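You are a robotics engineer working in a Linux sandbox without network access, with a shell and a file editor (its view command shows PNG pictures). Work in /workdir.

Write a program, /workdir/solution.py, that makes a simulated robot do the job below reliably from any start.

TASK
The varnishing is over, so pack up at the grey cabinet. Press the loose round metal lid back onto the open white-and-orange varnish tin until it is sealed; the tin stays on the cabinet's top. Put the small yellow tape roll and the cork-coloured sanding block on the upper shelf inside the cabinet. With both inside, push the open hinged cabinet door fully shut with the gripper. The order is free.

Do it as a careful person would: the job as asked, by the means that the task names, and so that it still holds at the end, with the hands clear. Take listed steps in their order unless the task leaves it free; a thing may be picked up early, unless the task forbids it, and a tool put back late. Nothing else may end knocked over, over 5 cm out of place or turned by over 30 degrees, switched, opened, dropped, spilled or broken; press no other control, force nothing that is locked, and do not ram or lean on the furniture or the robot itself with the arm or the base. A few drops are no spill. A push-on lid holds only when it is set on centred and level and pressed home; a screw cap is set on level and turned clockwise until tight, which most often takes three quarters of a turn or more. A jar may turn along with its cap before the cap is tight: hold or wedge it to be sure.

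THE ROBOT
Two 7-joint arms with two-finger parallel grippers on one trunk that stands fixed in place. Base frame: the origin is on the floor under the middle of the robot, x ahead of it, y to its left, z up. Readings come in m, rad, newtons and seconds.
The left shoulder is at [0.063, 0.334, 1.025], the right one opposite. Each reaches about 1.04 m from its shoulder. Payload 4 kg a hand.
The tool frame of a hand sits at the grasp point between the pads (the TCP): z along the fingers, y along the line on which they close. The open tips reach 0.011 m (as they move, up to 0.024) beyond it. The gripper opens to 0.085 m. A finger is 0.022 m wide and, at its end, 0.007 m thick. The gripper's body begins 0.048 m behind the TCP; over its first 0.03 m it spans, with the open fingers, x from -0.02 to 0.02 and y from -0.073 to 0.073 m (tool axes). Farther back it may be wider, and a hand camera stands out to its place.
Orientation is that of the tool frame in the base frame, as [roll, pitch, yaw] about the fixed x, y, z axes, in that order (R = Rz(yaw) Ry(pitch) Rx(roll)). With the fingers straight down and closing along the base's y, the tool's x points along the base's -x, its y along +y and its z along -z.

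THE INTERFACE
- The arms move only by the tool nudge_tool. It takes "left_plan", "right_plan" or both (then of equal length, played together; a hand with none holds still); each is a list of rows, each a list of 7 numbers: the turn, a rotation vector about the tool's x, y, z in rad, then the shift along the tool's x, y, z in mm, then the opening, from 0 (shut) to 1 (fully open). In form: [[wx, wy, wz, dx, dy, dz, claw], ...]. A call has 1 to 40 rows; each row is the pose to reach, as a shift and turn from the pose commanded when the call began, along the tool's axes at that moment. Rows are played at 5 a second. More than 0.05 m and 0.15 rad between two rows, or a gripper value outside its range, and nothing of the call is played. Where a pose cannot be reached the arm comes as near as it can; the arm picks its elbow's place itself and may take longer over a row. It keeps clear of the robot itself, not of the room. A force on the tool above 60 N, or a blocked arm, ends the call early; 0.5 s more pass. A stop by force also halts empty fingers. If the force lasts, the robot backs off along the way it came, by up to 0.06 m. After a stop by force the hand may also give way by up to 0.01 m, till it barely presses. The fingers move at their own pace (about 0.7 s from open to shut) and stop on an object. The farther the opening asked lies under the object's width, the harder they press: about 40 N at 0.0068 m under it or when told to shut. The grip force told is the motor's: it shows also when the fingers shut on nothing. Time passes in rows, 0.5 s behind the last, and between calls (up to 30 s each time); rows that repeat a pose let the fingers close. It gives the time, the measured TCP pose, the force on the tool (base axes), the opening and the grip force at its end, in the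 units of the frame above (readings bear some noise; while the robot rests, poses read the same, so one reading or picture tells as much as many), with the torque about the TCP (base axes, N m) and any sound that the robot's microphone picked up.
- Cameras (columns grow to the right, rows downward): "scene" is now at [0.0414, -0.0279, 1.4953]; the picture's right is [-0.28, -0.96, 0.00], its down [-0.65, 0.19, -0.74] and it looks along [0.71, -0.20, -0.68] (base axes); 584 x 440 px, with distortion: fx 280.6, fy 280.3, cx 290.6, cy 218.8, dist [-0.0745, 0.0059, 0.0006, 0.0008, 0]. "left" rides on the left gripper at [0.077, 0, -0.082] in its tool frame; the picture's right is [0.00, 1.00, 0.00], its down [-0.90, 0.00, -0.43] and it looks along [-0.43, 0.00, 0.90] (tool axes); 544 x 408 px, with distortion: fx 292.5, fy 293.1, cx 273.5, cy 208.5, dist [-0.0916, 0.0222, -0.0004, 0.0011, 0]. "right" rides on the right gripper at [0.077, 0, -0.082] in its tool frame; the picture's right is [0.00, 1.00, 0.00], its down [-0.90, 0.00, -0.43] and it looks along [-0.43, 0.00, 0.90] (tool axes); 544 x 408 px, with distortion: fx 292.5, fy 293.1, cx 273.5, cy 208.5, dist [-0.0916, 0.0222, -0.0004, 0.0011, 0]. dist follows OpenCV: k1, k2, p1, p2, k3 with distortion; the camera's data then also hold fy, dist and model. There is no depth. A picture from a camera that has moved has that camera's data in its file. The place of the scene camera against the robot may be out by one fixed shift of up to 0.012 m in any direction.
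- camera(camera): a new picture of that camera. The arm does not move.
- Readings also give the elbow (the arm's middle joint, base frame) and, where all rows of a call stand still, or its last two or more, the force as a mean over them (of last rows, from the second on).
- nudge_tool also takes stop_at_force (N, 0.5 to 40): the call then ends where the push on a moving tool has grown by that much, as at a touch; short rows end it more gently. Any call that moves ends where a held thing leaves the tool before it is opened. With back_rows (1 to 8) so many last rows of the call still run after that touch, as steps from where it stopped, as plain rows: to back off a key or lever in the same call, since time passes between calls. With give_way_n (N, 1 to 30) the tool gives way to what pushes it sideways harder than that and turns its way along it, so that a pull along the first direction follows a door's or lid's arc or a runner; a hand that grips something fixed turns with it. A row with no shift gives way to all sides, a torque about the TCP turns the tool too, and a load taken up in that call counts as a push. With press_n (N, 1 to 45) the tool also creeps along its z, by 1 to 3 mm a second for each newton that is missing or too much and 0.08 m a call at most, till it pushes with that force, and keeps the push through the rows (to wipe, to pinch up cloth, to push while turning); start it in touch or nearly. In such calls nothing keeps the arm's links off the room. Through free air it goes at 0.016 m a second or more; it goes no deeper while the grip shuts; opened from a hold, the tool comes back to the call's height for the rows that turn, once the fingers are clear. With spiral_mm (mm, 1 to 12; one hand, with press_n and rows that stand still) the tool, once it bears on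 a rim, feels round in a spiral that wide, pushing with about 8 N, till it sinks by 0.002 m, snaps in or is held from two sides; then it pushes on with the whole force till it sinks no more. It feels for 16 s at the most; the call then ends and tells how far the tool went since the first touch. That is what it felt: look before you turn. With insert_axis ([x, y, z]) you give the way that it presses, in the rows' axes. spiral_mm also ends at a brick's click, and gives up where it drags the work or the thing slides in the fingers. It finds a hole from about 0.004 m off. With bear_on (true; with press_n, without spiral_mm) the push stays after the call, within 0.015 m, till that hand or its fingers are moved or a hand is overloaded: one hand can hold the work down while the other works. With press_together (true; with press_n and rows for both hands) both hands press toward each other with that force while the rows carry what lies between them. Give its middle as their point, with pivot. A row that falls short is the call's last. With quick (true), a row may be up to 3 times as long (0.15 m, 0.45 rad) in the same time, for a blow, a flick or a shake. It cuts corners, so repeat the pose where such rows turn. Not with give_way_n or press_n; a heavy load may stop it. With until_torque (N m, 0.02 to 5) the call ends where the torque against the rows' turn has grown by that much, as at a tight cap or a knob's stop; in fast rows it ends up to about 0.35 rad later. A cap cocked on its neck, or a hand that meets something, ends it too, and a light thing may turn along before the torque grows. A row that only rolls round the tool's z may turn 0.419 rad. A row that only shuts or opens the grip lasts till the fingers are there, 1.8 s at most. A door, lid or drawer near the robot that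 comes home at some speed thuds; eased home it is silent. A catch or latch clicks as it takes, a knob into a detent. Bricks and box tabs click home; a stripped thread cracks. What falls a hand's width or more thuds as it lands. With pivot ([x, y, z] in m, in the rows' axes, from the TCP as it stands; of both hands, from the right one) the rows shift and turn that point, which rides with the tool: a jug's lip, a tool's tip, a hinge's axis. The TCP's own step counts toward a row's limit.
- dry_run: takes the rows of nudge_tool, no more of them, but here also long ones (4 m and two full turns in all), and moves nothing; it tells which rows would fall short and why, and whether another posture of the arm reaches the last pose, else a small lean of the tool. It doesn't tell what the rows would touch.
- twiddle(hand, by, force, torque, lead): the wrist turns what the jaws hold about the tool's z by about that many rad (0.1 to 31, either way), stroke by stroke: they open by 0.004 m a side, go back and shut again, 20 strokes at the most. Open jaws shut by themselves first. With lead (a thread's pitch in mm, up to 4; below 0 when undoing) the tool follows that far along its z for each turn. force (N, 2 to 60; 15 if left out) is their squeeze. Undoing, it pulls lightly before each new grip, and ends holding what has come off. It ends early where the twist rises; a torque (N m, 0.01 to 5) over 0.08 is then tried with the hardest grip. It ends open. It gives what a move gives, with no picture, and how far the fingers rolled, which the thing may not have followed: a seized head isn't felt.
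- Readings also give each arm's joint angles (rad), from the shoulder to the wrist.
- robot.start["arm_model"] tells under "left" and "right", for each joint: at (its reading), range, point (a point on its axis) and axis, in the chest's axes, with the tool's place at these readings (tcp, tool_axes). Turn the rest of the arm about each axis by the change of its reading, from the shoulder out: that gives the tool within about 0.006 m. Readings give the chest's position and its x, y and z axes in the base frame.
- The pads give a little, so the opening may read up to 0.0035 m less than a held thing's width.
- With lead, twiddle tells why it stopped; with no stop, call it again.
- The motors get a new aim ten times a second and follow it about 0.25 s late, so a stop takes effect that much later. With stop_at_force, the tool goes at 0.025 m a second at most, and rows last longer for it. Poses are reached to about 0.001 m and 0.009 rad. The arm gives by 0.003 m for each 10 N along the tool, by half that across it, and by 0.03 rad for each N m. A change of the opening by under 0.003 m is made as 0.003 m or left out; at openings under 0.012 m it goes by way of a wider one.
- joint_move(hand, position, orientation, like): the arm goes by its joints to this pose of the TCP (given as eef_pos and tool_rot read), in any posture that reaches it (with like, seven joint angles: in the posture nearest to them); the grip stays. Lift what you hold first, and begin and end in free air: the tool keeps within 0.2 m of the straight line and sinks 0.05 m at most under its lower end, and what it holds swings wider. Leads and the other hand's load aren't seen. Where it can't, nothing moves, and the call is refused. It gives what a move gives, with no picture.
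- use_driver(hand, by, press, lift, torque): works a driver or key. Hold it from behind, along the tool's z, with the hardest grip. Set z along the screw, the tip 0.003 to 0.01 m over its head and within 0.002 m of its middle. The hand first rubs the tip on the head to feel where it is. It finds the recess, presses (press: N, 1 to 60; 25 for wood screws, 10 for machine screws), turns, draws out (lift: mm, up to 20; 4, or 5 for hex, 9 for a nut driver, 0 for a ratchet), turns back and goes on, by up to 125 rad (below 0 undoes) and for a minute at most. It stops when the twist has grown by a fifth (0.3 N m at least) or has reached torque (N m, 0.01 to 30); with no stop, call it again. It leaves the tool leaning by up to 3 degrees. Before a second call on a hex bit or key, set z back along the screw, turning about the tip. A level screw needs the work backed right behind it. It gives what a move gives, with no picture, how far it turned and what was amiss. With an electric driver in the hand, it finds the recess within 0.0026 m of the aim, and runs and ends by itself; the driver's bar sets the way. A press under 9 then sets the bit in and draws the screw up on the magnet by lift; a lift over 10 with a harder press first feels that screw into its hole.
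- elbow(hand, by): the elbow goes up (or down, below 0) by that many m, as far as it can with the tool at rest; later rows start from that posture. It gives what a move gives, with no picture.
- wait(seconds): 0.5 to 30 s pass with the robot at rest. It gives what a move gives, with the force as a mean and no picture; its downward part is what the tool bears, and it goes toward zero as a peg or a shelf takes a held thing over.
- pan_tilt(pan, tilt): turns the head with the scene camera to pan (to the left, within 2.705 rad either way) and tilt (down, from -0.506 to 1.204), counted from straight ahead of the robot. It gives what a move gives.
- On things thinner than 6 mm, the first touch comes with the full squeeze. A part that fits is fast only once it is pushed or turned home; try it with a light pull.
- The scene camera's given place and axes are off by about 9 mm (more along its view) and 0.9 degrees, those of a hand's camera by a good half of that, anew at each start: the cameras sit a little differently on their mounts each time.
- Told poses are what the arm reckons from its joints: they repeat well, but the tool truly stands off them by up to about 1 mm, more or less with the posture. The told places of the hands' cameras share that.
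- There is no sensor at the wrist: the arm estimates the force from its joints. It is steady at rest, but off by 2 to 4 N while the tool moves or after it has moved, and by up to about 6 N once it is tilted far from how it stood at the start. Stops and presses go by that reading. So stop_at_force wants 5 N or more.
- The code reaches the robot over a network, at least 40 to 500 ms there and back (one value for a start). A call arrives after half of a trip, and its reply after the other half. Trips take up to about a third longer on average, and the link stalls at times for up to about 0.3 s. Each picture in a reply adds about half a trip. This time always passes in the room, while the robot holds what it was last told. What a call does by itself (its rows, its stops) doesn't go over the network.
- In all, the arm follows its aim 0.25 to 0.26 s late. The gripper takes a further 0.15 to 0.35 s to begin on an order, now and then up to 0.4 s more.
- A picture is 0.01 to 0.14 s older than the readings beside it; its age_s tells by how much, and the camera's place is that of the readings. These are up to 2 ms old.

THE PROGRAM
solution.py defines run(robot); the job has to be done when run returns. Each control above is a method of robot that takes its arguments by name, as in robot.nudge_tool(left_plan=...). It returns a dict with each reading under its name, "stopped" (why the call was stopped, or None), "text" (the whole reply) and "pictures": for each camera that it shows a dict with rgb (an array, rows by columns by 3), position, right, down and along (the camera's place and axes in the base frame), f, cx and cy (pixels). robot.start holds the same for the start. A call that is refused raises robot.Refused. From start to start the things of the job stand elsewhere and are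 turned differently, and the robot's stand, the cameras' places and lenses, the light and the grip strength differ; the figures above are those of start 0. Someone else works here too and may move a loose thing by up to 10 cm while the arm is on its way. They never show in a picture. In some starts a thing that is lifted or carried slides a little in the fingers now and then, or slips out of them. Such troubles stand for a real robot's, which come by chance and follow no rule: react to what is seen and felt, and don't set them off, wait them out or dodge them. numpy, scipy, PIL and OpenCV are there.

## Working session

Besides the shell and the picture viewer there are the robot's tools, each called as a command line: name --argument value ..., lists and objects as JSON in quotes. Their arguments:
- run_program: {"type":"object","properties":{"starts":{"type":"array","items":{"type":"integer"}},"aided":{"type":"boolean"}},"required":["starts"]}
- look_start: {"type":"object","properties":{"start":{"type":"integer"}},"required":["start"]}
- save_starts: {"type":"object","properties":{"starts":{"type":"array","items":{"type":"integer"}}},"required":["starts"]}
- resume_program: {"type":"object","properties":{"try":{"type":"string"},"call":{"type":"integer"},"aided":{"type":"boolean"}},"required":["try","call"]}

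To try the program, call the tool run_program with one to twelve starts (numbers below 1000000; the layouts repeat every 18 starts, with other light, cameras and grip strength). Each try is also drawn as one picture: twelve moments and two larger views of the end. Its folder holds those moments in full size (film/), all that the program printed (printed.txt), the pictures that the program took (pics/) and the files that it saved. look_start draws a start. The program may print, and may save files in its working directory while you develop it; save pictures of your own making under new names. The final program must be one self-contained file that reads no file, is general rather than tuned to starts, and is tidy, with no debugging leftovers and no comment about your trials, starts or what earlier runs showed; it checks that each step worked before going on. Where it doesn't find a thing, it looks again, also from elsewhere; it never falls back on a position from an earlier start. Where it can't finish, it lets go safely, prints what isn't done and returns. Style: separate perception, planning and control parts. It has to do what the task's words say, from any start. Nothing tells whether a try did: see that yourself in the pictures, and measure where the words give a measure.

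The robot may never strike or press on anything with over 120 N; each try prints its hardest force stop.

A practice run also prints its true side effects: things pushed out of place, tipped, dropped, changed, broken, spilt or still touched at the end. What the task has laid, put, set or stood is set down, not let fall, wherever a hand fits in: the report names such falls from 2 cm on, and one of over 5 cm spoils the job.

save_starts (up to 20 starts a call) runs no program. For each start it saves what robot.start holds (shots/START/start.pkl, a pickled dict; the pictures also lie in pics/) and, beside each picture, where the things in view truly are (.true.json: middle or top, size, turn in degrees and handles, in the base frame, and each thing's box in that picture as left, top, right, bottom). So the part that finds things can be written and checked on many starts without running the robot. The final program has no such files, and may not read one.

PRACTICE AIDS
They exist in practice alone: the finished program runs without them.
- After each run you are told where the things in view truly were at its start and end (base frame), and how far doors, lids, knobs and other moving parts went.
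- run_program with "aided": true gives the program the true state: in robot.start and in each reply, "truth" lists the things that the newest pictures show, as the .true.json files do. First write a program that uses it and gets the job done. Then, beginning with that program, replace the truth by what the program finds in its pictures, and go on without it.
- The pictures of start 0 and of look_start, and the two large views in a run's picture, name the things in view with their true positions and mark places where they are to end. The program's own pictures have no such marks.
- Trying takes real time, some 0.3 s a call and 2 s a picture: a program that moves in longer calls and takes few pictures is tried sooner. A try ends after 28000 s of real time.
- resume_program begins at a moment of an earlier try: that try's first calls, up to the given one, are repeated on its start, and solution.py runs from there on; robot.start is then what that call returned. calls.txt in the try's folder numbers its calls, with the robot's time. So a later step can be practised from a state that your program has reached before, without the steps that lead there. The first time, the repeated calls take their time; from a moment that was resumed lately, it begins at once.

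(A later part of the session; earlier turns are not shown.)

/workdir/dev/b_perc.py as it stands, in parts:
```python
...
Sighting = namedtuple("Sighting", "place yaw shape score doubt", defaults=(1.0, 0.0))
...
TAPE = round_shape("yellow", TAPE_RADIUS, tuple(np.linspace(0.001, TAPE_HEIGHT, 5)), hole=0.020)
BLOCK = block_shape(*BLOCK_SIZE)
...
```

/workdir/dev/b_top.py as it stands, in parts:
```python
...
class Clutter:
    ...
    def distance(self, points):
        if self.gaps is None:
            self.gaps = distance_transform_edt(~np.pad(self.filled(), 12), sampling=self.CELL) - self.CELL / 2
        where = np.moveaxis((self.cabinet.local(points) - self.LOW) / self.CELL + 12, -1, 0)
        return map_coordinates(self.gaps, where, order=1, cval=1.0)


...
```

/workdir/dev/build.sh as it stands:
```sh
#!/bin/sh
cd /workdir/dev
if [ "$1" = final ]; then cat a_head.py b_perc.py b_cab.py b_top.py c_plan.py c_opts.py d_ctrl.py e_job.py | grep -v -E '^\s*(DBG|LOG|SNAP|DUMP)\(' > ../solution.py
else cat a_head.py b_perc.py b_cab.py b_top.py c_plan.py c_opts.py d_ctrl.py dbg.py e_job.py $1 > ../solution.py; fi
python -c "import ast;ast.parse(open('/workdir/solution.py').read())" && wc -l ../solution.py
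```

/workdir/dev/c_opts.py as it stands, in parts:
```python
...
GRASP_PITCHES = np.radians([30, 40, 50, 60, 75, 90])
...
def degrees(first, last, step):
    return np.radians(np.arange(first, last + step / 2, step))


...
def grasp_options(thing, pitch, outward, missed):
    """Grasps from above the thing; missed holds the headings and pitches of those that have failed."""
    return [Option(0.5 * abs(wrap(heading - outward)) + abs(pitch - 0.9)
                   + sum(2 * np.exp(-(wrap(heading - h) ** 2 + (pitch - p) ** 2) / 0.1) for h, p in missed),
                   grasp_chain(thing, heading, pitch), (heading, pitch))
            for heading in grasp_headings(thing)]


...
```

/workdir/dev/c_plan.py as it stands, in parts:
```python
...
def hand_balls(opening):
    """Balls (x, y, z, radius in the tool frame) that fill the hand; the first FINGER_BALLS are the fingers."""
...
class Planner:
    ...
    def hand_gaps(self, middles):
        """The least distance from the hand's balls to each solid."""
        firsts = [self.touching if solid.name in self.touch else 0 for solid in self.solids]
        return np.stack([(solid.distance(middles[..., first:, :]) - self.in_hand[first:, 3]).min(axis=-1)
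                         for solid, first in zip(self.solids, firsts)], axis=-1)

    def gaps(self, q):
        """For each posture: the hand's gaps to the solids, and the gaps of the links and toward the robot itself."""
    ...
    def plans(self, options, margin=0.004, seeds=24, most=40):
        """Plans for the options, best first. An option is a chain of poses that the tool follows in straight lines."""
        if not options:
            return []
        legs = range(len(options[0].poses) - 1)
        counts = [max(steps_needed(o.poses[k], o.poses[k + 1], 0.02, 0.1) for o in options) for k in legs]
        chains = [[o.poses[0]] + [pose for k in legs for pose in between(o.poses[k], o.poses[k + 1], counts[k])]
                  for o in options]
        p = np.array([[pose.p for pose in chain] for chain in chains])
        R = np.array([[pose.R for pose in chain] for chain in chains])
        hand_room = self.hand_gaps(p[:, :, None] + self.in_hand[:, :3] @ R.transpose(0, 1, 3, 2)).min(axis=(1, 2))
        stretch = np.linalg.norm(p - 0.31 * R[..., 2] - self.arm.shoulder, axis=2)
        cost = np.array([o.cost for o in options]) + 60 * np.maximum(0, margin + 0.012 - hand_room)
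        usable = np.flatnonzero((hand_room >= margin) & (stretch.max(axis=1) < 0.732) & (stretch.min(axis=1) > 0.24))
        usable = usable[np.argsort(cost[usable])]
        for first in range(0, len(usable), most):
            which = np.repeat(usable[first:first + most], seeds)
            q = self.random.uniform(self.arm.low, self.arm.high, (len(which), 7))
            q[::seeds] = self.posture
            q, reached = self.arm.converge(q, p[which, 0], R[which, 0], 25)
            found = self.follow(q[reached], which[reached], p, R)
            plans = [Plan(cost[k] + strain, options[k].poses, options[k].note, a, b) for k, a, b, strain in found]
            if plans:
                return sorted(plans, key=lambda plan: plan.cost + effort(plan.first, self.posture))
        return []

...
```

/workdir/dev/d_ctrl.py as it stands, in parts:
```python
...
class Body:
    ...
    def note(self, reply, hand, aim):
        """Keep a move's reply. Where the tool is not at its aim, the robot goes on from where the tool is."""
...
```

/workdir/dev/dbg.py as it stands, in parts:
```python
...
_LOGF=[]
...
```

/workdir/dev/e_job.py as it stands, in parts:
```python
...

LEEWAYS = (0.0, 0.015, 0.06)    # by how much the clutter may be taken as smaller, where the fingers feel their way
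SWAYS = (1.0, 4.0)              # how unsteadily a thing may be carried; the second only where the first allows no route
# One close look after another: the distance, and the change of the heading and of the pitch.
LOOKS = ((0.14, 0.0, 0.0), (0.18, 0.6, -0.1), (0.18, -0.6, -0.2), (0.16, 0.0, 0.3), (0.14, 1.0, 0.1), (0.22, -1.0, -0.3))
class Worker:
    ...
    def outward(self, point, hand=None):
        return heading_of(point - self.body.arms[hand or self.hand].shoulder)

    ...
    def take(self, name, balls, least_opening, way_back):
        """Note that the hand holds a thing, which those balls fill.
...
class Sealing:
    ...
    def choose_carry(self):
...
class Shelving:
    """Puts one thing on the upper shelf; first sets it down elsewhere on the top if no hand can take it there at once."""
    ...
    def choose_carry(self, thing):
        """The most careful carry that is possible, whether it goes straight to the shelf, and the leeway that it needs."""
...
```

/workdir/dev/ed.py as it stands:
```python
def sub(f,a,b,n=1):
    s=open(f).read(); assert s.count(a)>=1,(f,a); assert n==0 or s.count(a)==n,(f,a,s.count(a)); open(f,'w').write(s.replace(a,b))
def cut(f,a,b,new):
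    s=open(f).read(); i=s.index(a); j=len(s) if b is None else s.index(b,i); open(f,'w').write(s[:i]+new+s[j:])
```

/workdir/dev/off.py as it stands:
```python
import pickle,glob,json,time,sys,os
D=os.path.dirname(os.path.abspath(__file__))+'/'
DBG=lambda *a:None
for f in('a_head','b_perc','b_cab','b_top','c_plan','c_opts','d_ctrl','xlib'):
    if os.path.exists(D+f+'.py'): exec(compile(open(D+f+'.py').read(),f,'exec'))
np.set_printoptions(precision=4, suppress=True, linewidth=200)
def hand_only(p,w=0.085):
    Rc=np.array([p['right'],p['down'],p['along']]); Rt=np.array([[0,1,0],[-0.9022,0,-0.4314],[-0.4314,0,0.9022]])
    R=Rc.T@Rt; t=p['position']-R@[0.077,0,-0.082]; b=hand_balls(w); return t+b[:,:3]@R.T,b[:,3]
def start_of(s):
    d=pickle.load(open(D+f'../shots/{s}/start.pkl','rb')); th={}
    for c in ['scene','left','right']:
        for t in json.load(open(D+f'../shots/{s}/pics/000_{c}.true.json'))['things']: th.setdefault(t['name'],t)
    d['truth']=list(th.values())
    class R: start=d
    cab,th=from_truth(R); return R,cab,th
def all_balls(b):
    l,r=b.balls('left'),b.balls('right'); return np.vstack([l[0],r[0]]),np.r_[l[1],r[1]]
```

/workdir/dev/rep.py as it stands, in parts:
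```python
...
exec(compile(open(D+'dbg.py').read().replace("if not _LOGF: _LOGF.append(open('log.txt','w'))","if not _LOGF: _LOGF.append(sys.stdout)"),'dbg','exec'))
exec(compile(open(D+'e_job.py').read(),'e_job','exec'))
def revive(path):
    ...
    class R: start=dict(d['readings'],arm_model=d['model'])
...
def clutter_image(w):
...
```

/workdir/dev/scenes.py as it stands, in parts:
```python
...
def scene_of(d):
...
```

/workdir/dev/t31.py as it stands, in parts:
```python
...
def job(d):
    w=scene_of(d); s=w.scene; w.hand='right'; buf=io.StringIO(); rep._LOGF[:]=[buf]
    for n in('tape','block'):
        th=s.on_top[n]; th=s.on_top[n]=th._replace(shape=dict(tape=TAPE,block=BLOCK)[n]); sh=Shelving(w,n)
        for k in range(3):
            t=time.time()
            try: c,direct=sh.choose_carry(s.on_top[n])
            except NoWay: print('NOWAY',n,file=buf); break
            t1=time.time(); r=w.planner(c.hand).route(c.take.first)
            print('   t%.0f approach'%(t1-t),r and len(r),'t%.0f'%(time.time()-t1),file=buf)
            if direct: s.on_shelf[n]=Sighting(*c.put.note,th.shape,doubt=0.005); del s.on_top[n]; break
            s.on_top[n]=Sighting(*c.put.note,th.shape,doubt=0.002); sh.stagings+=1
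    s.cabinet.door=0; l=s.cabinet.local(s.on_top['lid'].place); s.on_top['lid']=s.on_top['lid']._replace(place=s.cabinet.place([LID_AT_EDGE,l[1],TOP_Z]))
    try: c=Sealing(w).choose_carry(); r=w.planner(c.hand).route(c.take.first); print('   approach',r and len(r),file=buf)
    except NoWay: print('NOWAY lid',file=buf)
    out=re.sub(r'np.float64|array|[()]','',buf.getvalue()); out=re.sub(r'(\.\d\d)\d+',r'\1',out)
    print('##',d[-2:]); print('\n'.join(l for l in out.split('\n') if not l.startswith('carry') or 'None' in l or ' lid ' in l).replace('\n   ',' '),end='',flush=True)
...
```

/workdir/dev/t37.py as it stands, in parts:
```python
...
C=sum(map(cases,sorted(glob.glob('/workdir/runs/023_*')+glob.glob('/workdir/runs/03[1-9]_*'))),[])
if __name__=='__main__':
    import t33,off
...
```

View /tmp/m.png

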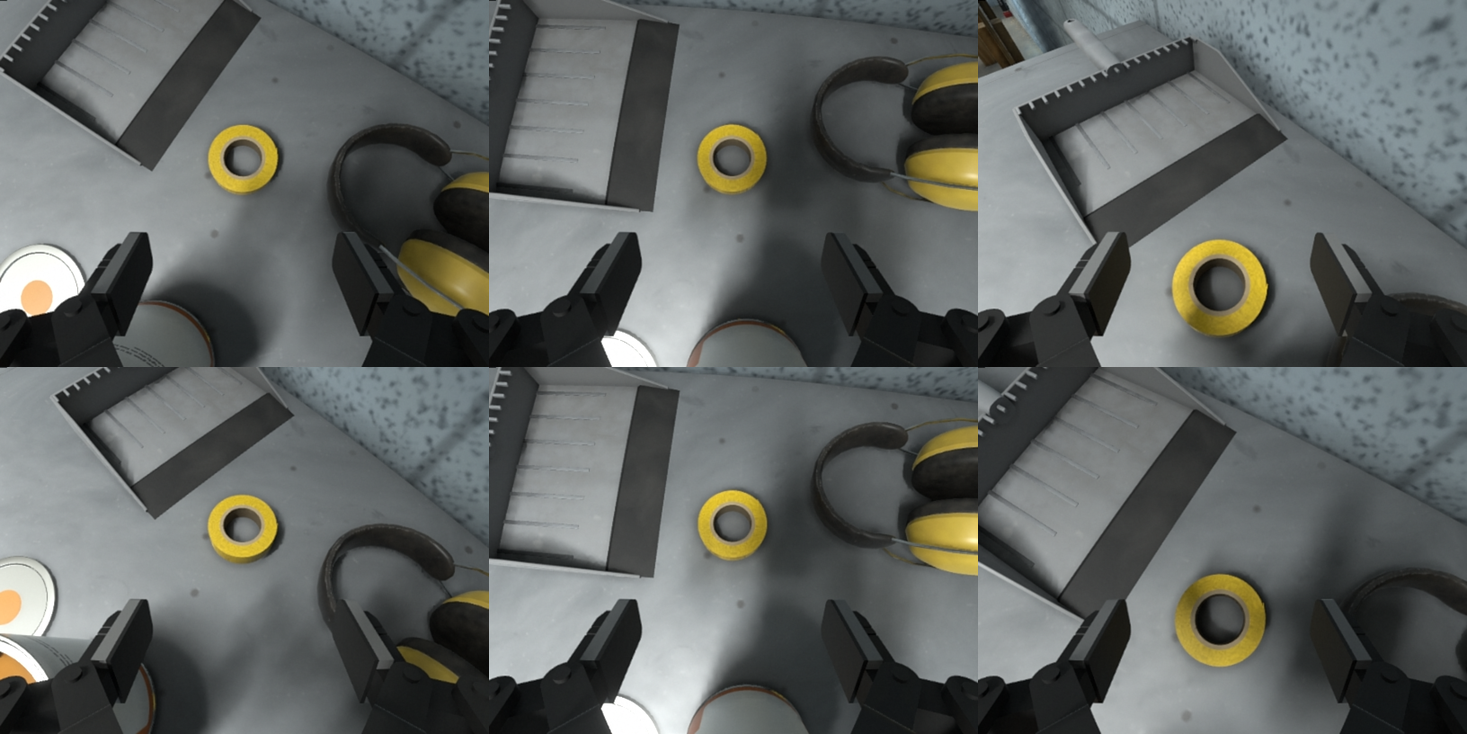

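```bash
cd /workdir/dev; cat scenes.py; sed -n 1,94p c_plan.py; grep -h '^grasp' ../runs/023_*/log.txt ../runs/031_*/log.txt | awk '{print $2,$(NF-2),$(NF-1)}' | sort | uniq -c; grep -E '^grasp.* 0.06 ' ../runs/0{15,23,31}_*/log.txt
```

```text
import os,re; os.environ['OMP_NUM_THREADS']='1'; os.environ['OPENBLAS_NUM_THREADS']='1'
from rep import *
def scene_of(d):
    w=revive(sorted(glob.glob(d+'/dump*.pkl'),key=os.path.getmtime)[-1]); s=w.scene; s.cabinet.door=np.radians(100); s.on_shelf={}; s.on_top={}
    SH=dict(tin=TIN_MOUTH,lid=DOT,tape=TAPE,block=BLOCK); best={}
    for l in open(d+'/log.txt'):
        for n,x,y,a,dd in re.findall(r'(tin|lid|tape|block)\((\S+) (\S+) (\S+) s\S+ d(\d+)\)',l):
            if n not in best or best[n]>3: best[n]=int(dd); s.on_top[n]=Sighting(np.array([float(x),float(y),TOP_Z]),np.radians(float(a)),SH[n],1,int(dd)/1000)
    for h in HANDS:
        w.hand=h; w.body.readings[h+'_joint angles']=w.parked_posture(h); w.body.readings[h+'_gripper_width']=0.085
    return w
RUNS=sorted(glob.glob('../runs/015_start*'))+['../runs/021_start%d'%k for k in range(48,54)]

# ======================================================================================
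# Planning
# ======================================================================================

Option = namedtuple("Option", "cost poses note", defaults=(None,))
Plan = namedtuple("Plan", "cost poses note first last")

ARM_MARGIN = 0.015          # the least room for the links; the hand may come closer
ROUTE_MARGIN = 0.020        # the least room for any part on the way between two jobs
CARRY_TILT = 0.3            # how far a steadily carried thing may tilt
CARRY_RISE = 0.09           # and how far it may rise over the higher end of its way


class Solid(namedtuple("Solid", "name centre half yaw corner", defaults=(0.0, 0.0))):
    """An upright box with rounded upright edges."""

    def distance(self, points):
        offsets = (points - self.centre) @ about_z(self.yaw)
        side, end = outline_distance(offsets[..., :2], self.half[:2], self.corner), np.abs(offsets[..., 2]) - self.half[2]
        return np.hypot(np.maximum(side, 0), np.maximum(end, 0)) + np.minimum(np.maximum(side, end), 0)


class Shrunk(namedtuple("Shrunk", "name solid leeway")):
    """A solid whose extent is in doubt, taken as smaller by the leeway."""

    def distance(self, points):
        return self.solid.distance(points) + self.leeway


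def slab(name, low, high):
    low, high = np.array(low, float), np.array(high, float)
    return Solid(name, (low + high) / 2, (high - low) / 2)


def drum(name, middle, radius, low, high):
    return Solid(name, at_height(middle, (low + high) / 2), np.array([radius, radius, (high - low) / 2]), 0.0, radius)


TRUNK = [slab("trunk", (-0.10, -0.45, 0.66), (0.165, 0.45, 0.745)),
         slab("trunk", (-0.12, -0.12, 0.0), (0.12, 0.12, 0.70)),
         drum("trunk", (-0.04, 0.0), 0.045, 0.70, 1.50),
         drum("trunk", (-0.03, 0.0), 0.115, 1.41, 1.66)]


def furniture(cabinet):
    """The cabinet without its right door, the walls of its corner, the wall shelf and the bench beside it."""
    inner = -HINGE_V
    parts = [slab("top", (0, -HALF_WIDTH, TOP_Z - TOP_THICKNESS), (DEPTH, HALF_WIDTH, TOP_Z)),
             slab("left half", (0, 0, 0), (DEPTH, HALF_WIDTH, TOP_Z - TOP_THICKNESS)),
             slab("left half", (DOOR_THICKNESS, -0.02, 0), (DEPTH, 0, SHELF_Z + 0.06)),
             slab("left handle", (-0.04, 0.02, 0.48), (0, 0.06, 0.64)),
             slab("side", (0, -HALF_WIDTH, 0), (DEPTH, -inner, TOP_Z - TOP_THICKNESS)),
             slab("shelf", (SHELF_FRONT, -inner, 0), (DEPTH, 0, SHELF_Z)),
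             slab("wall", (DEPTH + 0.005, -1.5, 0), (2.0, 2.5, 3)),
             slab("wall", (-2.5, -2.0, 0), (2.0, SIDE_WALL_V, 3)),
             slab("wall shelf", (0.20, -0.6, 1.53), (0.5, 0.6, 1.9)),
             slab("wall shelf", (0.30, -0.6, 1.39), (0.5, 0.6, 1.6)),
             slab("bench", (-1.5, 0.86, 0), (0.3, 2.0, 1.0)),
             slab("bench", (-1.5, 0.98, 0), (0.3, 2.0, 1.25))]
    return [Solid(s.name, cabinet.place(s.centre), s.half, cabinet.yaw) for s in parts]


def door_solids(cabinet, angle):
    """The right door and its handle, at that angle."""
    yaw = cabinet.yaw + angle
    return [Solid("door", cabinet.on_door(DOOR_WIDTH / 2, -DOOR_THICKNESS / 2, DOOR_TOP / 2, angle),
                  np.array([DOOR_THICKNESS, DOOR_WIDTH, DOOR_TOP]) / 2, yaw),
            Solid("handle", cabinet.on_door(DOOR_WIDTH - 0.04, 0.02, 0.56, angle), np.array([0.02, 0.02, 0.08]), yaw)]


def thing_solid(name, thing):
    """The room that a thing takes, with what is in doubt about its place."""
    shape, doubt = BODIES.get(name, thing.shape), min(thing.doubt, 0.03)
    height = shape.heights[-1]
    return Solid(name, thing.place + UP * height / 2, np.r_[shape.half + doubt, height / 2], thing.yaw, shape.corner + doubt)


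def hand_balls(opening):
    """Balls (x, y, z, radius in the tool frame) that fill the hand; the first FINGER_BALLS are the fingers."""
    y, tip = opening / 2, tip_reach(opening)
    finger = [(-0.007, y + 0.0035, tip - 0.004, 0.0045), (0.007, y + 0.0035, tip - 0.004, 0.0045),
              (0, y + 0.005, tip - 0.020, 0.012), (0, y + 0.012, tip - 0.046, 0.019)]
    knuckle = [(0, 0.025 + y / 2, -0.055, 0.021), (0, 0.052, -0.075, 0.019), (0.058, 0.028, -0.150, 0.026)]
    middle = [(0, 0, -0.098, 0.042), (0, 0, -0.135, 0.046), (0.080, 0, -0.090, 0.026), (0.058, 0, -0.150, 0.026),
              (0, 0, -0.175, 0.048), (0, 0, -0.215, 0.048)]
    both = lambda balls: [(x, side * y, z, r) for x, y, z, r in balls for side in (-1, 1)]
    return np.array(both(finger) + both(knuckle) + middle)


FINGER_BALLS = 8
# Balls along the links: from joint, to joint, share of the way, radius.
LINK_BALLS = [(1, 3, t, 0.058) for t in (0.0, 0.15, 0.3, 0.45, 0.6, 0.75, 0.88)] + [(3, 5, 0.0, 0.064)] + \
             [(3, 5, t, 0.052) for t in (0.2, 0.4, 0.6, 0.8)] + [(5, 6, 0.0, 0.056), (5, 6, 0.3, 0.052)]
      1 block False 0.0
      2 block False 0.015
     24 block True 0.0
     12 block True 0.015
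      2 block True 0.06
      1 tape False 0.0
      1 tape False 0.015
     22 tape True 0.0
     14 tape True 0.015
      3 tape True 0.06
../runs/023_start54/log.txt:grasp tape right [50. 30.] True 0.06 1.0
../runs/023_start54/log.txt:grasp tape left [-30.  40.] True 0.06 1.0
../runs/031_start71/log.txt:grasp block left [140.6127  40.    ] True 0.06 1.0
../runs/031_start72/log.txt:grasp tape right [50. 30.] True 0.06 1.0
../runs/031_start72/log.txt:grasp block right [36.8766 40.    ] True 0.06 1.0
```

```bash
cd /workdir/dev; cat > t38.py <<'E'
from scenes import *
import rep,io
ims=[]
for d in ('031_start72','023_start54','031_start71'):
    w=scene_of('../runs/'+d); w.hand='right'; ims.append(clutter_image(w)); s=w.scene
    for n in ('tape','block'):
        th=s.on_top[n]; print(d,n)
        for pitch in GRASP_PITCHES:
            o=grasp_options(th,pitch,w.outward(th.place),[]); hb=hand_balls(0.085)
            g=np.array([(s.clutter.distance(x.poses[1].p+hb[:,:3]@x.poses[1].R.T)-hb[:,3]).min() for x in o])
            print('  ',round(np.degrees(pitch)),' '.join('%d:%d'%(round(np.degrees(x.note[0])),1000*k) for x,k in zip(o,g) if n=='block' or abs(x.note[0])<1.6))
cv2.imwrite('/tmp/m.png',np.vstack(ims))
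E
python t38.py
```

```text
031_start72 tape
   30 -90:-14 -80:-33 -70:-49 -60:-33 -50:-20 -40:-12 -30:-16 -20:-8 -10:-16 0:-32 10:-48 20:-42 30:-34 40:-20 50:-20 60:-21 70:-41 80:-50 90:-45
   40 -90:-6 -80:-20 -70:-30 -60:-23 -50:-11 -40:-4 -30:-13 -20:-5 -10:-5 0:-21 10:-27 20:-24 30:-12 40:-16 50:-16 60:-21 70:-34 80:-40 90:-31
   50 -90:2 -80:-4 -70:-7 -60:-6 -50:0 -40:7 -30:0 -20:0 -10:6 0:0 10:-2 20:-2 30:-10 40:-12 50:-10 60:-16 70:-25 80:-27 90:-21
   60 -90:8 -80:11 -70:9 -60:10 -50:13 -40:19 -30:13 -20:9 -10:10 0:8 10:1 20:-4 30:-6 40:-6 50:-7 60:-4 70:-9 80:-10 90:-7
   75 -90:14 -80:16 -70:19 -60:23 -50:25 -40:24 -30:25 -20:17 -10:9 0:2 10:-1 20:-2 30:-3 40:-4 50:0 60:8 70:15 80:17 90:18
   90 -90:-2 -80:8 -70:6 -60:6 -50:11 -40:18 -30:16 -20:8 -10:2 0:-1 10:-1 20:-3 30:-2 40:-2 50:2 60:13 70:25 80:20 90:16
031_start72 block
   30 -143:-15 37:-14
   40 -143:-16 37:-16
   50 -143:-17 37:-16
   60 -143:-19 37:-14
   75 -143:-14 37:-16
   90 -143:-20 37:-20
023_start54 tape
   30 -90:1 -80:-20 -70:-36 -60:-28 -50:-12 -40:0 -30:-4 -20:1 -10:3 0:2 10:6 20:-1 30:-8 40:-12 50:-20 60:-19 70:-34 80:-50 90:-44
   40 -90:7 -80:-8 -70:-16 -60:-11 -50:2 -40:11 -30:7 -20:9 -10:11 0:7 10:6 20:-3 30:-9 40:-15 50:-20 60:-15 70:-27 80:-34 90:-33
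   50 -90:22 -80:12 -70:8 -60:10 -50:18 -40:24 -30:21 -20:20 -10:18 0:11 10:2 20:-5 30:-10 40:-16 50:-13 60:-7 70:-16 80:-20 90:-20
   60 -90:27 -80:29 -70:31 -60:32 -50:34 -40:39 -30:34 -20:24 -10:15 0:6 10:-1 20:-7 30:-9 40:-8 50:-3 60:2 70:-2 80:-4 90:-4
   75 -90:28 -80:28 -70:26 -60:25 -50:26 -40:30 -30:23 -20:14 -10:5 0:-1 10:-5 20:-6 30:-4 40:0 50:6 60:11 70:17 80:19 90:19
   90 -90:1 -80:1 -70:-5 -60:-7 -50:-3 -40:6 -30:12 -20:4 -10:-1 0:-5 10:-5 20:-2 30:1 40:8 50:13 60:20 70:29 80:34 90:29
023_start54 block
   30 -143:-15 37:0
   40 -143:-16 37:2
   50 -143:-12 37:-2
   60 -143:-11 37:-7
   75 -143:-11 37:-5
   90 -143:-11 37:-11
031_start71 tape
   30 -90:-43 -80:-38 -70:-27 -60:-27 -50:-29 -40:-20 -30:-10 -20:-6 -10:-8 0:-6 10:-4 20:0 30:7 40:11 50:11 60:2 70:-3 80:-14 90:-16
   40 -90:-35 -80:-32 -70:-20 -60:-7 -50:-6 -40:-2 -30:0 -20:1 -10:-3 0:-3 10:-3 20:0 30:7 40:10 50:9 60:1 70:-3 80:-7 90:-7
   50 -90:-24 -80:-23 -70:-15 -60:-4 -50:-3 -40:-5 -30:2 -20:7 -10:2 0:0 10:-2 20:0 30:5 40:9 50:7 60:2 70:0 80:-4 90:-2
   60 -90:-6 -80:-6 -70:-2 -60:3 -50:6 -40:0 -30:0 -20:7 -10:7 0:4 10:0 20:0 30:3 40:8 50:7 60:3 70:0 80:0 90:5
   75 -90:20 -80:20 -70:21 -60:23 -50:26 -40:18 -30:12 -20:9 -10:11 0:8 10:2 20:0 30:1 40:7 50:7 60:3 70:4 80:8 90:15
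   90 -90:19 -80:9 -70:4 -60:6 -50:13 -40:19 -30:23 -20:23 -10:17 0:12 10:6 20:0 30:0 40:3 50:4 60:5 70:10 80:0 90:-7
031_start71 block
   30 141:-8 321:-20
   40 141:-9 321:-20
   50 141:-7 321:-26
   60 141:-7 321:-20
   75 141:-12 321:-13
   90 141:-16 321:-16
```

View /tmp/m.png

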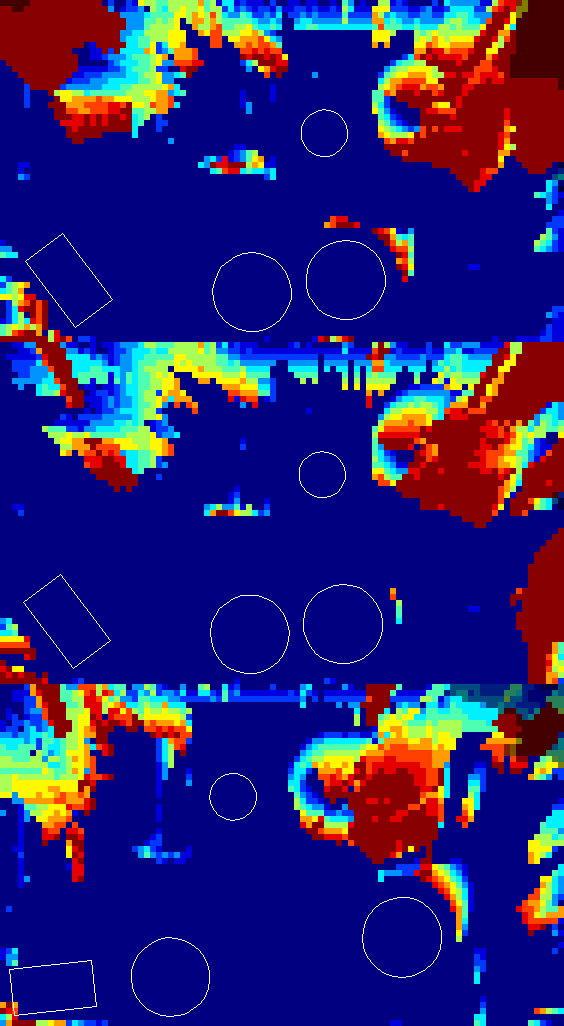

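```bash
cd /workdir/dev; cat > /tmp/e.py <<'E'
from ed import *
sub('c_plan.py','''        hand_room = self.hand_gaps(p[:, :, None] + self.in_hand[:, :3] @ R.transpose(0, 1, 3, 2)).min(axis=(1, 2))
''','''        gaps = self.hand_gaps(p[:, :, None] + self.in_hand[:, :3] @ R.transpose(0, 1, 3, 2)).min(axis=1)
        hand_room, sure_room = gaps.min(axis=1), (gaps - [getattr(solid, "leeway", 0.0) for solid in self.solids]).min(axis=1)
''')
sub('c_plan.py','margin + 0.012 - hand_room)','margin + 0.012 - sure_room)')
sub('e_job.py','''LEEWAYS = (0.0, 0.015, 0.06)    # by how much the clutter may be taken as smaller, where the fingers feel their way
SWAYS = (1.0, 4.0)              # how unsteadily a thing may be carried; the second only where the first allows no route
''','''LEEWAYS = (0.0, 0.015, 0.03, 0.06)  # by how much the clutter may be taken as smaller, where the fingers feel their way
SWAYS = (1.0, 4.0)                  # how unsteadily a thing may be carried; the second only where the first allows no route
''')
E
PYTHONPATH=. python /tmp/e.py; cat > t39.py <<'E'
from scenes import *
from multiprocessing import Pool
import io,rep
def job(d):
    w=scene_of(d); s=w.scene; w.hand='right'; buf=io.StringIO(); rep._LOGF[:]=[buf]
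    for n in('tape','block'):
        th=s.on_top[n]; th=s.on_top[n]=th._replace(shape=dict(tape=TAPE,block=BLOCK)[n]); sh=Shelving(w,n)
        for k in range(3):
            t=time.time()
            try: c,direct,lee=sh.choose_carry(s.on_top[n])
            except NoWay: print('NOWAY',n,file=buf); break
            hb=hand_balls(0.085); x=c.take.poses[1]
            print('   t%.0f room %.0f'%(time.time()-t,1000*(s.clutter.distance(x.p+hb[:,:3]@x.R.T)-hb[:,3]).min()),file=buf)
            if direct: s.on_shelf[n]=Sighting(*c.put.note,th.shape,doubt=0.005); del s.on_top[n]; break
            s.on_top[n]=Sighting(*c.put.note,th.shape,doubt=0.002); sh.stagings+=1
    out=re.sub(r'np.float64|array|[()]','',buf.getvalue()); out=re.sub(r'(\.\d\d\d)\d+',r'\1',out)
    print('##',d[-2:]); print('\n'.join(l for l in out.split('\n') if not l.startswith('carry')).replace('\n   ',' '),end='',flush=True)
if __name__=='__main__': Pool(2).map(job,sorted(glob.glob('../runs/031_start*'))+sorted(glob.glob('../runs/023_start*'))[:6],1)
E
time python t39.py
```

```text
## 66
grasp tape right [40. 40.] True 0.0 1.0 t11 room 17
grasp block right [93. 40.] True 0.0 1.0 t8 room 17
## 67
grasp tape left [20. 40.] True 0.015 1.0 t16 room 8
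grasp block left [-170.   50.] True 0.0 1.0 t5 room 21
## 68
grasp tape left [-10.  50.] True 0.0 1.0 t6 room 7
grasp block right [30. 50.] True 0.015 1.0 t12 room -2
## 69
grasp tape right [50. 50.] True 0.0 1.0 t11 room 63
grasp block right [26. 50.] True 0.015 1.0 t8 room -5
## 70
grasp tape left [ 0. 40.] True 0.0 1.0 t9 room 13
grasp block left [147.  50.] True 0.0 1.0 t5 room 10
## 71
grasp tape left [50. 50.] True 0.0 1.0 t10 room 8
grasp block left [141.  40.] True 0.015 1.0 t6 room -9
## 72
grasp tape right [30. 50.] True 0.015 1.0 t6 room -10
grasp block right [37. 40.] True 0.03 1.0 t9 room -17
## 73
grasp tape right [30. 50.] True 0.0 1.0 t10 room 16
grasp block right [88. 50.] True 0.0 1.0 t9 room 28
## 74
grasp tape right [50. 50.] True 0.0 1.0 t11 room 53
grasp block left [137.  50.] True 0.0 1.0 t5 room 19
## 75
grasp tape right [-10.  50.] True 0.015 1.0 t13 room -11
grasp block right [ 8. 50.] True 0.015 1.0 t11 room -8
## 76
grasp tape left [-10.  50.] True 0.0 1.0 t7 room 13
grasp block right [124.  50.] True 0.015 1.0 t10 room 1
## 77
grasp tape right [50. 50.] True 0.0 1.0 t10 room 80
grasp block left [326.  50.] True 0.0 1.0 t3 room 5
## 54
grasp tape left [-30.  40.] True 0.0 1.0 t8 room 8
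grasp block right [37. 40.] True 0.015 1.0 t9 room 3
## 55
grasp tape right [50. 40.] True 0.0 1.0 t10 room 6
grasp block right [88. 30.] True 0.0 1.0 t8 room 25
## 56
grasp tape right [50. 50.] True 0.0 1.0 t11 room 50
grasp block left [137.  50.] True 0.0 1.0 t5 room 24
## 57
grasp tape right [-30.  40.] True 0.0 1.0 t8 room 8
grasp block right [ 8. 50.] True 0.015 1.0 t8 room -8
## 58
grasp tape right [20. 40.] True 0.0 1.0 t12 room 11
grasp block right [123.  40.] True 0.015 1.0 t9 room -3
## 59
grasp tape right [50. 50.] True 0.0 1.0 t9 room 76
grasp block left [326.  50.] True 0.0 1.0 t3 room 10
real	2m41.959s
user	5m14.581s
sys	0m0.516s
```

```bash
cd /workdir/dev; cat > dig.py <<'E'
"one line per run: digest.py PREFIX"
import sys,glob,re
for d in sorted(glob.glob('/workdir/runs/'+sys.argv[1]+'*')):
    L=open(d+'/log.txt').read().split('\n'); o=[]
    for l in L:
        if l.startswith('grasp'): w=l.split(); o.append('%s%s/%s%s%s'%(w[1][0],w[2][0].upper(),w[-2],'' if w[-3]=='True' else 'STAGE','' if w[-1]=='1.0' else 'SWAY'))
        elif l.startswith('<run_path>') or l.startswith('robot') : o.append('['+l.split(': ')[-1][:28]+']')
        elif re.match(r'study (tin|lid|tape|block) None',l): o.append('no-'+l.split()[1])
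        elif l.startswith('before') and 'None' in l: o.append('blind-'+l.split()[1])
        elif l.startswith('held: gripped None'): o.append('blind-grip')
        elif l.startswith('shelf') and 'None' not in l: o.append('OK')
        elif l.startswith('NO ROUTE'): o.append('noroute')
        elif l.startswith('door gap'): o.append('door%.0f%s'%(1000*float(l.split()[2]),l.split()[3][0]))
        elif l.startswith('lid on tin'): o.append('L')
        elif l.startswith('END'): o.append('END' if 'False' not in l else l)
        elif l.startswith('   . '):
            w=l.split()
            if w[3].startswith('press<press'): o.append('P')
            if 'heard' in l and 'click' not in l: o.append('<%s %s>'%(w[3].split('<')[0],l.split('heard: ')[1][:12]))
            if 'stopped' in l and not re.match(r'feel<(set_down|push<|push_home)',w[3]) and 'left the tool' not in l: o.append('{%s %s}'%(w[3][:18],l.split('): ')[-1][:20]))
    print(d[-3:],' '.join(o))
E
python dig.py 031; ./build.sh
```

```text
t66 tR/0.015 [it slid in the fingers] tL/0.0 OK bR/0.0 [it slid in the fingers] bR/0.0 [it slid in the fingers] bR/0.0 [it slid in the fingers] bR/0.0 [it no longer lay where it wa] bR/0.015 OK door-3T blind-push L L P <press snap> END
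t67 tR/0.015 [it slid in the fingers] tR/0.015 OK bL/0.0 OK door-3T blind-push L L P <press snap> END
t68 tL/0.015 tL/0.0 OK bR/0.015 [it slid in the fingers] bR/0.015 OK door-2T blind-push L L P <press snap> END
t69 tR/0.0 OK bR/0.015 OK door-0T L L P <press snap> END
t70 tL/0.015 tL/0.0 [it slipped out of the finger] tL/0.0 OK bL/0.0 [it slipped out of the finger] bL/0.0 OK door-2T blind-push L L P <press snap> END
t71 tL/0.0 [it slipped out of the finger] tL/0.0 OK bL/0.015STAGE bL/0.06 OK door-0T L L P <press snap> END
t72 tR/0.06 [the fingers missed it] tR/0.015 OK bR/0.06 OK door-1T L L P <press snap> END
t73 tR/0.015 OK bR/0.0 [it no longer lay where it wa] bL/0.015 bL/0.0 OK door-3T blind-push L L P <press snap> END
t74 tR/0.0 no-tape [it no longer lay where it wa] no-tape no-tape tR/0.0 OK bL/0.0 noroute [it slid in the fingers] bL/0.0 OK door-2T blind-push L L P <press snap> END
t75 tR/0.015 OK bR/0.015 OK door-4T blind-push L L P <press snap> END
t76 tL/0.015 tL/0.0 no-tape [it no longer lay where it wa] tL/0.0 OK bR/0.015 OK door-3T blind-push L L P <press snap> END
t77 tR/0.0 OK bL/0.015 bL/0.0 OK door-4T blind-push L L P <press snap> END
2098 ../solution.py
```

run_program --starts '[78,79,80,81,82,83,84,85,86,87,88,89]'

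```text
start 78: the program ran to its end; ended at 346 s after 141 calls; force stops 0; side effects: none; picture: runs/032_start78/film.png
truly, at the start (base frame, m): wood varnish tin middle [0.781, -0.01, 0.958], turned -7.0 degrees; insulating tape middle [0.803, 0.153, 0.909], turned 176.0 degrees; top grey cabinet shelf top [0.885, 0.0, 0.482], turned -90.0 degrees; sanding block middle [0.768, 0.325, 0.915], turned 34.0 degrees; right grey cabinet door middle [0.475, -0.371, 0.47], turned to 100.0 degrees (shut 0.0, open 105.0); lid middle [0.71, 0.129, 0.902], turned -90.0 degrees
truly, at the end (base frame, m): wood varnish tin middle [0.79, -0.013, 0.958], turned -7.0 degrees; insulating tape middle [0.8, -0.26, 0.491], turned 150.0 degrees; sanding block middle [0.802, -0.141, 0.497], turned -15.0 degrees; right grey cabinet door middle [0.657, -0.175, 0.47], turned to -0.0 degrees (shut 0.0, open 105.0)
truly, parts that move: right grey cabinet door turns from 0 (shut) to 105 (open) degrees: 100 at the start, -0 to 100 on the way, -0 at the end; left grey cabinet door turns from 0 (shut) to 105 (open) degrees: 0 at the start, 0 to 0 on the way, 0 at the end
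Done: the tape on the upper shelf.
Done: the block on the upper shelf.
Done: the door shut.
Done: the lid pressed onto the tin.

start 79: the program ran to its end; ended at 443 s after 166 calls; force stops 0; side effects: none; picture: runs/032_start79/film.png
truly, at the start (base frame, m): wood varnish tin middle [0.655, 0.098, 0.958], turned 43.0 degrees; insulating tape middle [0.735, 0.339, 0.909], turned 50.0 degrees; sanding block middle [0.402, 0.296, 0.915], turned 31.0 degrees; right grey cabinet door middle [0.598, -0.28, 0.47], turned to 100.0 degrees (shut 0.0, open 105.0); lid middle [0.463, 0.187, 0.902], turned -45.0 degrees; dustpan middle [0.562, 0.456, 0.932], turned -45.0 degrees
truly, at the end (base frame, m): wood varnish tin middle [0.662, 0.102, 0.958], turned 42.0 degrees; right grey cabinet door middle [0.588, -0.013, 0.47], turned to -0.0 degrees (shut 0.0, open 105.0)
truly, parts that move: right grey cabinet door turns from 0 (shut) to 105 (open) degrees: 100 at the start, 0 to 100 on the way, -0 at the end; left grey cabinet door turns from 0 (shut) to 105 (open) degrees: 0 at the start, 0 to 0 on the way, 0 at the end
Done: the tape on the upper shelf.
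Done: the block on the upper shelf.
Done: the door shut.
Done: the lid pressed onto the tin.

start 80: the program ran to its end; ended at 426 s after 170 calls; force stops 0; side effects: none; picture: runs/032_start80/film.png
truly, at the start (base frame, m): wood varnish tin middle [0.77, 0.132, 0.958], turned -149.0 degrees; insulating tape middle [0.572, 0.228, 0.909], turned -43.0 degrees; sanding block middle [0.42, 0.474, 0.915], turned 10.0 degrees; right grey cabinet door middle [0.668, -0.209, 0.47], turned to 100.0 degrees (shut 0.0, open 105.0); lid middle [0.473, 0.319, 0.902], turned -45.0 degrees; dustpan middle [0.572, 0.588, 0.932], turned -45.0 degrees; ear defenders middle [0.834, 0.312, 0.941], turned 35.0 degrees
truly, at the end (base frame, m): wood varnish tin middle [0.778, 0.136, 0.958], turned -150.0 degrees; insulating tape middle [0.793, 0.073, 0.491], turned -59.0 degrees; top grey cabinet shelf top [0.697, 0.343, 0.482], turned -45.0 degrees; sanding block middle [0.734, 0.184, 0.497], turned 30.0 degrees; right grey cabinet door middle [0.659, 0.058, 0.47], turned to -0.0 degrees (shut 0.0, open 105.0)
truly, parts that move: right grey cabinet door turns from 0 (shut) to 105 (open) degrees: 100 at the start, -0 to 100 on the way, -0 at the end; left grey cabinet door turns from 0 (shut) to 105 (open) degrees: 0 at the start, 0 to 0 on the way, 0 at the end
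Done: the tape on the upper shelf.
Done: the block on the upper shelf.
Done: the door shut.
Done: the lid pressed onto the tin.

start 81: the program ran to its end; ended at 439 s after 162 calls; force stops 0; side effects: none; picture: runs/032_start81/film.png
truly, at the start (base frame, m): wood varnish tin middle [0.803, 0.002, 0.958], turned -82.0 degrees; insulating tape middle [0.713, 0.095, 0.909], turned -165.0 degrees; top grey cabinet shelf top [0.696, 0.343, 0.482], turned -45.0 degrees; sanding block middle [0.407, 0.474, 0.915], turned -49.0 degrees; right grey cabinet door middle [0.668, -0.209, 0.47], turned to 100.0 degrees (shut 0.0, open 105.0); lid middle [0.542, 0.251, 0.902], turned -45.0 degrees; dustpan middle [0.641, 0.519, 0.932], turned -45.0 degrees
truly, at the end (base frame, m): wood varnish tin middle [0.811, 0.004, 0.958], turned -81.0 degrees; insulating tape middle [0.792, 0.073, 0.491], turned -90.0 degrees; top grey cabinet shelf top [0.696, 0.343, 0.482], turned -45.0 degrees; sanding block middle [0.704, 0.211, 0.497], turned -120.0 degrees; right grey cabinet door middle [0.659, 0.058, 0.47], turned to -0.0 degrees (shut 0.0, open 105.0)
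truly, parts that move: right grey cabinet door turns from 0 (shut) to 105 (open) degrees: 100 at the start, -0 to 100 on the way, -0 at the end; left grey cabinet door turns from 0 (shut) to 105 (open) degrees: 0 at the start, 0 to 0 on the way, 0 at the end
Done: the tape on the upper shelf.
Done: the block on the upper shelf.
Done: the door shut.
Done: the lid pressed onto the tin.

start 82: the program ran to its end; ended at 534 s after 199 calls; force stops 0; side effects: none; picture: runs/032_start82/film.png
truly, at the start (base frame, m): wood varnish tin middle [0.858, -0.091, 0.958], turned -96.0 degrees; insulating tape middle [0.907, 0.078, 0.909], turned -116.0 degrees; top grey cabinet shelf top [0.985, 0.0, 0.482], turned -90.0 degrees; sanding block middle [0.817, 0.278, 0.915], turned 150.0 degrees; right grey cabinet door middle [0.575, -0.371, 0.47], turned to 100.0 degrees (shut 0.0, open 105.0)
truly, at the end (base frame, m): wood varnish tin middle [0.867, -0.092, 0.958], turned -96.0 degrees; top grey cabinet shelf top [0.985, 0.0, 0.482], turned -90.0 degrees; sanding block middle [0.867, -0.097, 0.497], turned -165.0 degrees; right grey cabinet door middle [0.757, -0.175, 0.47], turned to -0.0 degrees (shut 0.0, open 105.0)
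truly, parts that move: right grey cabinet door turns from 0 (shut) to 105 (open) degrees: 100 at the start, -0 to 100 on the way, -0 at the end; left grey cabinet door turns from 0 (shut) to 105 (open) degrees: 0 at the start, 0 to 0 on the way, 0 at the end
To get the tape on the upper shelf: it slipped out of the fingers.
To get the tape on the upper shelf: it slipped out of the fingers.
Done: the tape on the upper shelf.
Done: the block on the upper shelf.
Done: the door shut.
Done: the lid pressed onto the tin.

start 83: the program ran to its end; ended at 409 s after 152 calls; force stops 0; side effects: none; picture: runs/032_start83/film.png
truly, at the start (base frame, m): wood varnish tin middle [0.817, -0.021, 0.958], turned 43.0 degrees; insulating tape middle [0.779, 0.113, 0.909], turned -14.0 degrees; sanding block middle [0.412, 0.371, 0.915], turned 154.0 degrees; right grey cabinet door middle [0.739, -0.28, 0.47], turned to 100.0 degrees (shut 0.0, open 105.0); lid middle [0.588, 0.204, 0.902], turned -45.0 degrees
truly, at the end (base frame, m): wood varnish tin middle [0.827, -0.016, 0.958], turned 43.0 degrees; insulating tape middle [0.865, 0.003, 0.491], turned 6.0 degrees; top grey cabinet shelf top [0.767, 0.273, 0.482], turned -45.0 degrees; sanding block middle [0.777, 0.14, 0.497], turned 45.0 degrees; right grey cabinet door middle [0.729, -0.012, 0.47], turned to -0.0 degrees (shut 0.0, open 105.0)
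truly, parts that move: right grey cabinet door turns from 0 (shut) to 105 (open) degrees: 100 at the start, -0 to 100 on the way, -0 at the end; left grey cabinet door turns from 0 (shut) to 105 (open) degrees: 0 at the start, 0 to 0 on the way, 0 at the end
Done: the tape on the upper shelf.
Done: the block on the upper shelf.
Done: the door shut.
Done: the lid pressed onto the tin.

start 84: the program ran to its end; ended at 427 s after 164 calls; force stops 0; side effects: none; picture: runs/032_start84/film.png
truly, at the start (base frame, m): wood varnish tin middle [0.721, 0.067, 0.958], turned -125.0 degrees; insulating tape middle [0.675, 0.349, 0.909], turned 60.0 degrees; top grey cabinet shelf top [0.626, 0.343, 0.482], turned -45.0 degrees; sanding block middle [0.337, 0.428, 0.915], turned -87.0 degrees; right grey cabinet door middle [0.598, -0.209, 0.47], turned to 100.0 degrees (shut 0.0, open 105.0); lid middle [0.456, 0.265, 0.902], turned -45.0 degrees; dustpan middle [0.555, 0.534, 0.932], turned -45.0 degrees
truly, at the end (base frame, m): wood varnish tin middle [0.727, 0.073, 0.958], turned -125.0 degrees; insulating tape middle [0.696, 0.102, 0.491], turned 55.0 degrees; right grey cabinet door middle [0.588, 0.058, 0.47], turned to -0.0 degrees (shut 0.0, open 105.0)
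truly, parts that move: right grey cabinet door turns from 0 (shut) to 105 (open) degrees: 100 at the start, 0 to 100 on the way, -0 at the end; left grey cabinet door turns from 0 (shut) to 105 (open) degrees: 0 at the start, 0 to 0 on the way, 0 at the end
To get the tape on the upper shelf: the fingers missed it.
Done: the tape on the upper shelf.
Done: the block on the upper shelf.
Done: the door shut.
Done: the lid pressed onto the tin.

start 85: the program ran to its end; ended at 410 s after 166 calls; force stops 0; side effects: none; picture: runs/032_start85/film.png
truly, at the start (base frame, m): wood varnish tin middle [0.728, -0.038, 0.958], turned 6.0 degrees; insulating tape middle [0.772, 0.225, 0.909], turned 95.0 degrees; sanding block middle [0.316, 0.271, 0.915], turned 10.0 degrees; right grey cabinet door middle [0.598, -0.35, 0.47], turned to 100.0 degrees (shut 0.0, open 105.0); lid middle [0.514, 0.104, 0.902], turned -45.0 degrees
truly, at the end (base frame, m): wood varnish tin middle [0.737, -0.036, 0.958], turned 6.0 degrees; right grey cabinet door middle [0.588, -0.083, 0.47], turned to -0.0 degrees (shut 0.0, open 105.0)
truly, parts that move: right grey cabinet door turns from 0 (shut) to 105 (open) degrees: 100 at the start, -0 to 100 on the way, -0 at the end; light switch rocker turns from -7 (shut) to 7 (open) degrees: 7 at the start, 7 to 7 on the way, 7 at the end; left grey cabinet door turns from 0 (shut) to 105 (open) degrees: 0 at the start, 0 to 0 on the way, 0 at the end
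To get the block on the upper shelf: it no longer lay where it was seen.
Done: the tape on the upper shelf.
Done: the block on the upper shelf.
Done: the door shut.
Done: the lid pressed onto the tin.

start 86: the program ran to its end; ended at 399 s after 163 calls; force stops 0; side effects: none; picture: runs/032_start86/film.png
truly, at the start (base frame, m): wood varnish tin middle [0.684, 0.068, 0.958], turned 54.0 degrees; insulating tape middle [0.732, 0.211, 0.909], turned 132.0 degrees; sanding block middle [0.395, 0.231, 0.915], turned -150.0 degrees; right grey cabinet door middle [0.668, -0.351, 0.47], turned to 100.0 degrees (shut 0.0, open 105.0); lid middle [0.524, 0.127, 0.902], turned -45.0 degrees; dustpan middle [0.623, 0.395, 0.932], turned -45.0 degrees
truly, at the end (base frame, m): wood varnish tin middle [0.69, 0.074, 0.958], turned 54.0 degrees; insulating tape middle [0.708, 0.014, 0.491], turned -179.0 degrees; right grey cabinet door middle [0.659, -0.083, 0.47], turned to -0.0 degrees (shut 0.0, open 105.0)
truly, parts that move: right grey cabinet door turns from 0 (shut) to 105 (open) degrees: 100 at the start, 0 to 100 on the way, -0 at the end; left grey cabinet door turns from 0 (shut) to 105 (open) degrees: 0 at the start, 0 to 0 on the way, 0 at the end; light switch rocker turns from -7 (shut) to 7 (open) degrees: 7 at the start, 7 to 7 on the way, 7 at the end
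Done: the tape on the upper shelf.
Done: the block on the upper shelf.
Done: the door shut.
Done: the lid pressed onto the tin.

start 87: the program ran to its end; ended at 423 s after 165 calls; force stops 0; side effects: none; picture: runs/032_start87/film.png
truly, at the start (base frame, m): wood varnish tin middle [0.926, -0.004, 0.958], turned -140.0 degrees; insulating tape middle [0.637, 0.244, 0.909], turned 178.0 degrees; sanding block middle [0.499, 0.341, 0.915], turned 25.0 degrees; right grey cabinet door middle [0.739, -0.28, 0.47], turned to 100.0 degrees (shut 0.0, open 105.0); lid middle [0.664, 0.128, 0.902], turned -45.0 degrees
truly, at the end (base frame, m): wood varnish tin middle [0.934, 0.003, 0.958], turned -139.0 degrees; sanding block middle [0.863, 0.003, 0.497], turned 30.0 degrees; right grey cabinet door middle [0.729, -0.013, 0.47], turned to -0.0 degrees (shut 0.0, open 105.0)
truly, parts that move: right grey cabinet door turns from 0 (shut) to 105 (open) degrees: 100 at the start, 0 to 100 on the way, -0 at the end; left grey cabinet door turns from 0 (shut) to 105 (open) degrees: 0 at the start, 0 to 0 on the way, 0 at the end
Done: the tape on the upper shelf.
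Done: the block on the upper shelf.
Done: the door shut.
Done: the lid pressed onto the tin.

start 88: the program ran to its end; ended at 548 s after 181 calls; force stops 0; side effects: none; picture: runs/032_start88/film.png
truly, at the start (base frame, m): wood varnish tin middle [0.759, -0.036, 0.958], turned 22.0 degrees; insulating tape middle [0.71, 0.294, 0.909], turned -40.0 degrees; top grey cabinet shelf top [0.626, 0.272, 0.482], turned -45.0 degrees; sanding block middle [0.381, 0.411, 0.915], turned -33.0 degrees; right grey cabinet door middle [0.598, -0.28, 0.47], turned to 100.0 degrees (shut 0.0, open 105.0); lid middle [0.462, 0.188, 0.902], turned -45.0 degrees; dustpan middle [0.561, 0.457, 0.932], turned -45.0 degrees
truly, at the end (base frame, m): wood varnish tin middle [0.767, -0.037, 0.958], turned 22.0 degrees; right grey cabinet door middle [0.588, -0.012, 0.47], turned to -0.0 degrees (shut 0.0, open 105.0)
truly, parts that move: right grey cabinet door turns from 0 (shut) to 105 (open) degrees: 100 at the start, -0 to 100 on the way, -0 at the end; left grey cabinet door turns from 0 (shut) to 105 (open) degrees: 0 at the start, 0 to 0 on the way, 0 at the end
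Done: the tape on the upper shelf.
Done: the block on the upper shelf.
Done: the door shut.
Done: the lid pressed onto the tin.

start 89: the program ran to its end; ended at 512 s after 189 calls; force stops 0; side effects: none; picture: runs/032_start89/film.png
truly, at the start (base frame, m): wood varnish tin middle [0.653, 0.214, 0.958], turned -164.0 degrees; insulating tape middle [0.625, 0.505, 0.909], turned 173.0 degrees; sanding block middle [0.276, 0.495, 0.915], turned -39.0 degrees; right grey cabinet door middle [0.598, -0.139, 0.47], turned to 100.0 degrees (shut 0.0, open 105.0); lid middle [0.397, 0.395, 0.902], turned -45.0 degrees; dustpan middle [0.496, 0.664, 0.932], turned -45.0 degrees; ear defenders middle [0.757, 0.388, 0.941], turned 35.0 degrees
truly, at the end (base frame, m): wood varnish tin middle [0.66, 0.217, 0.958], turned -164.0 degrees; insulating tape middle [0.745, 0.167, 0.491], turned 133.0 degrees; sanding block middle [0.635, 0.227, 0.497], turned -135.0 degrees; right grey cabinet door middle [0.588, 0.129, 0.47], turned to -0.0 degrees (shut 0.0, open 105.0)
truly, parts that move: right grey cabinet door turns from 0 (shut) to 105 (open) degrees: 100 at the start, -0 to 100 on the way, -0 at the end; left grey cabinet door turns from 0 (shut) to 105 (open) degrees: 0 at the start, 0 to 0 on the way, 0 at the end
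To get the tape on the upper shelf: the fingers missed it.
Done: the tape on the upper shelf.
Done: the block on the upper shelf.
Done: the door shut.
Done: the lid pressed onto the tin.
```

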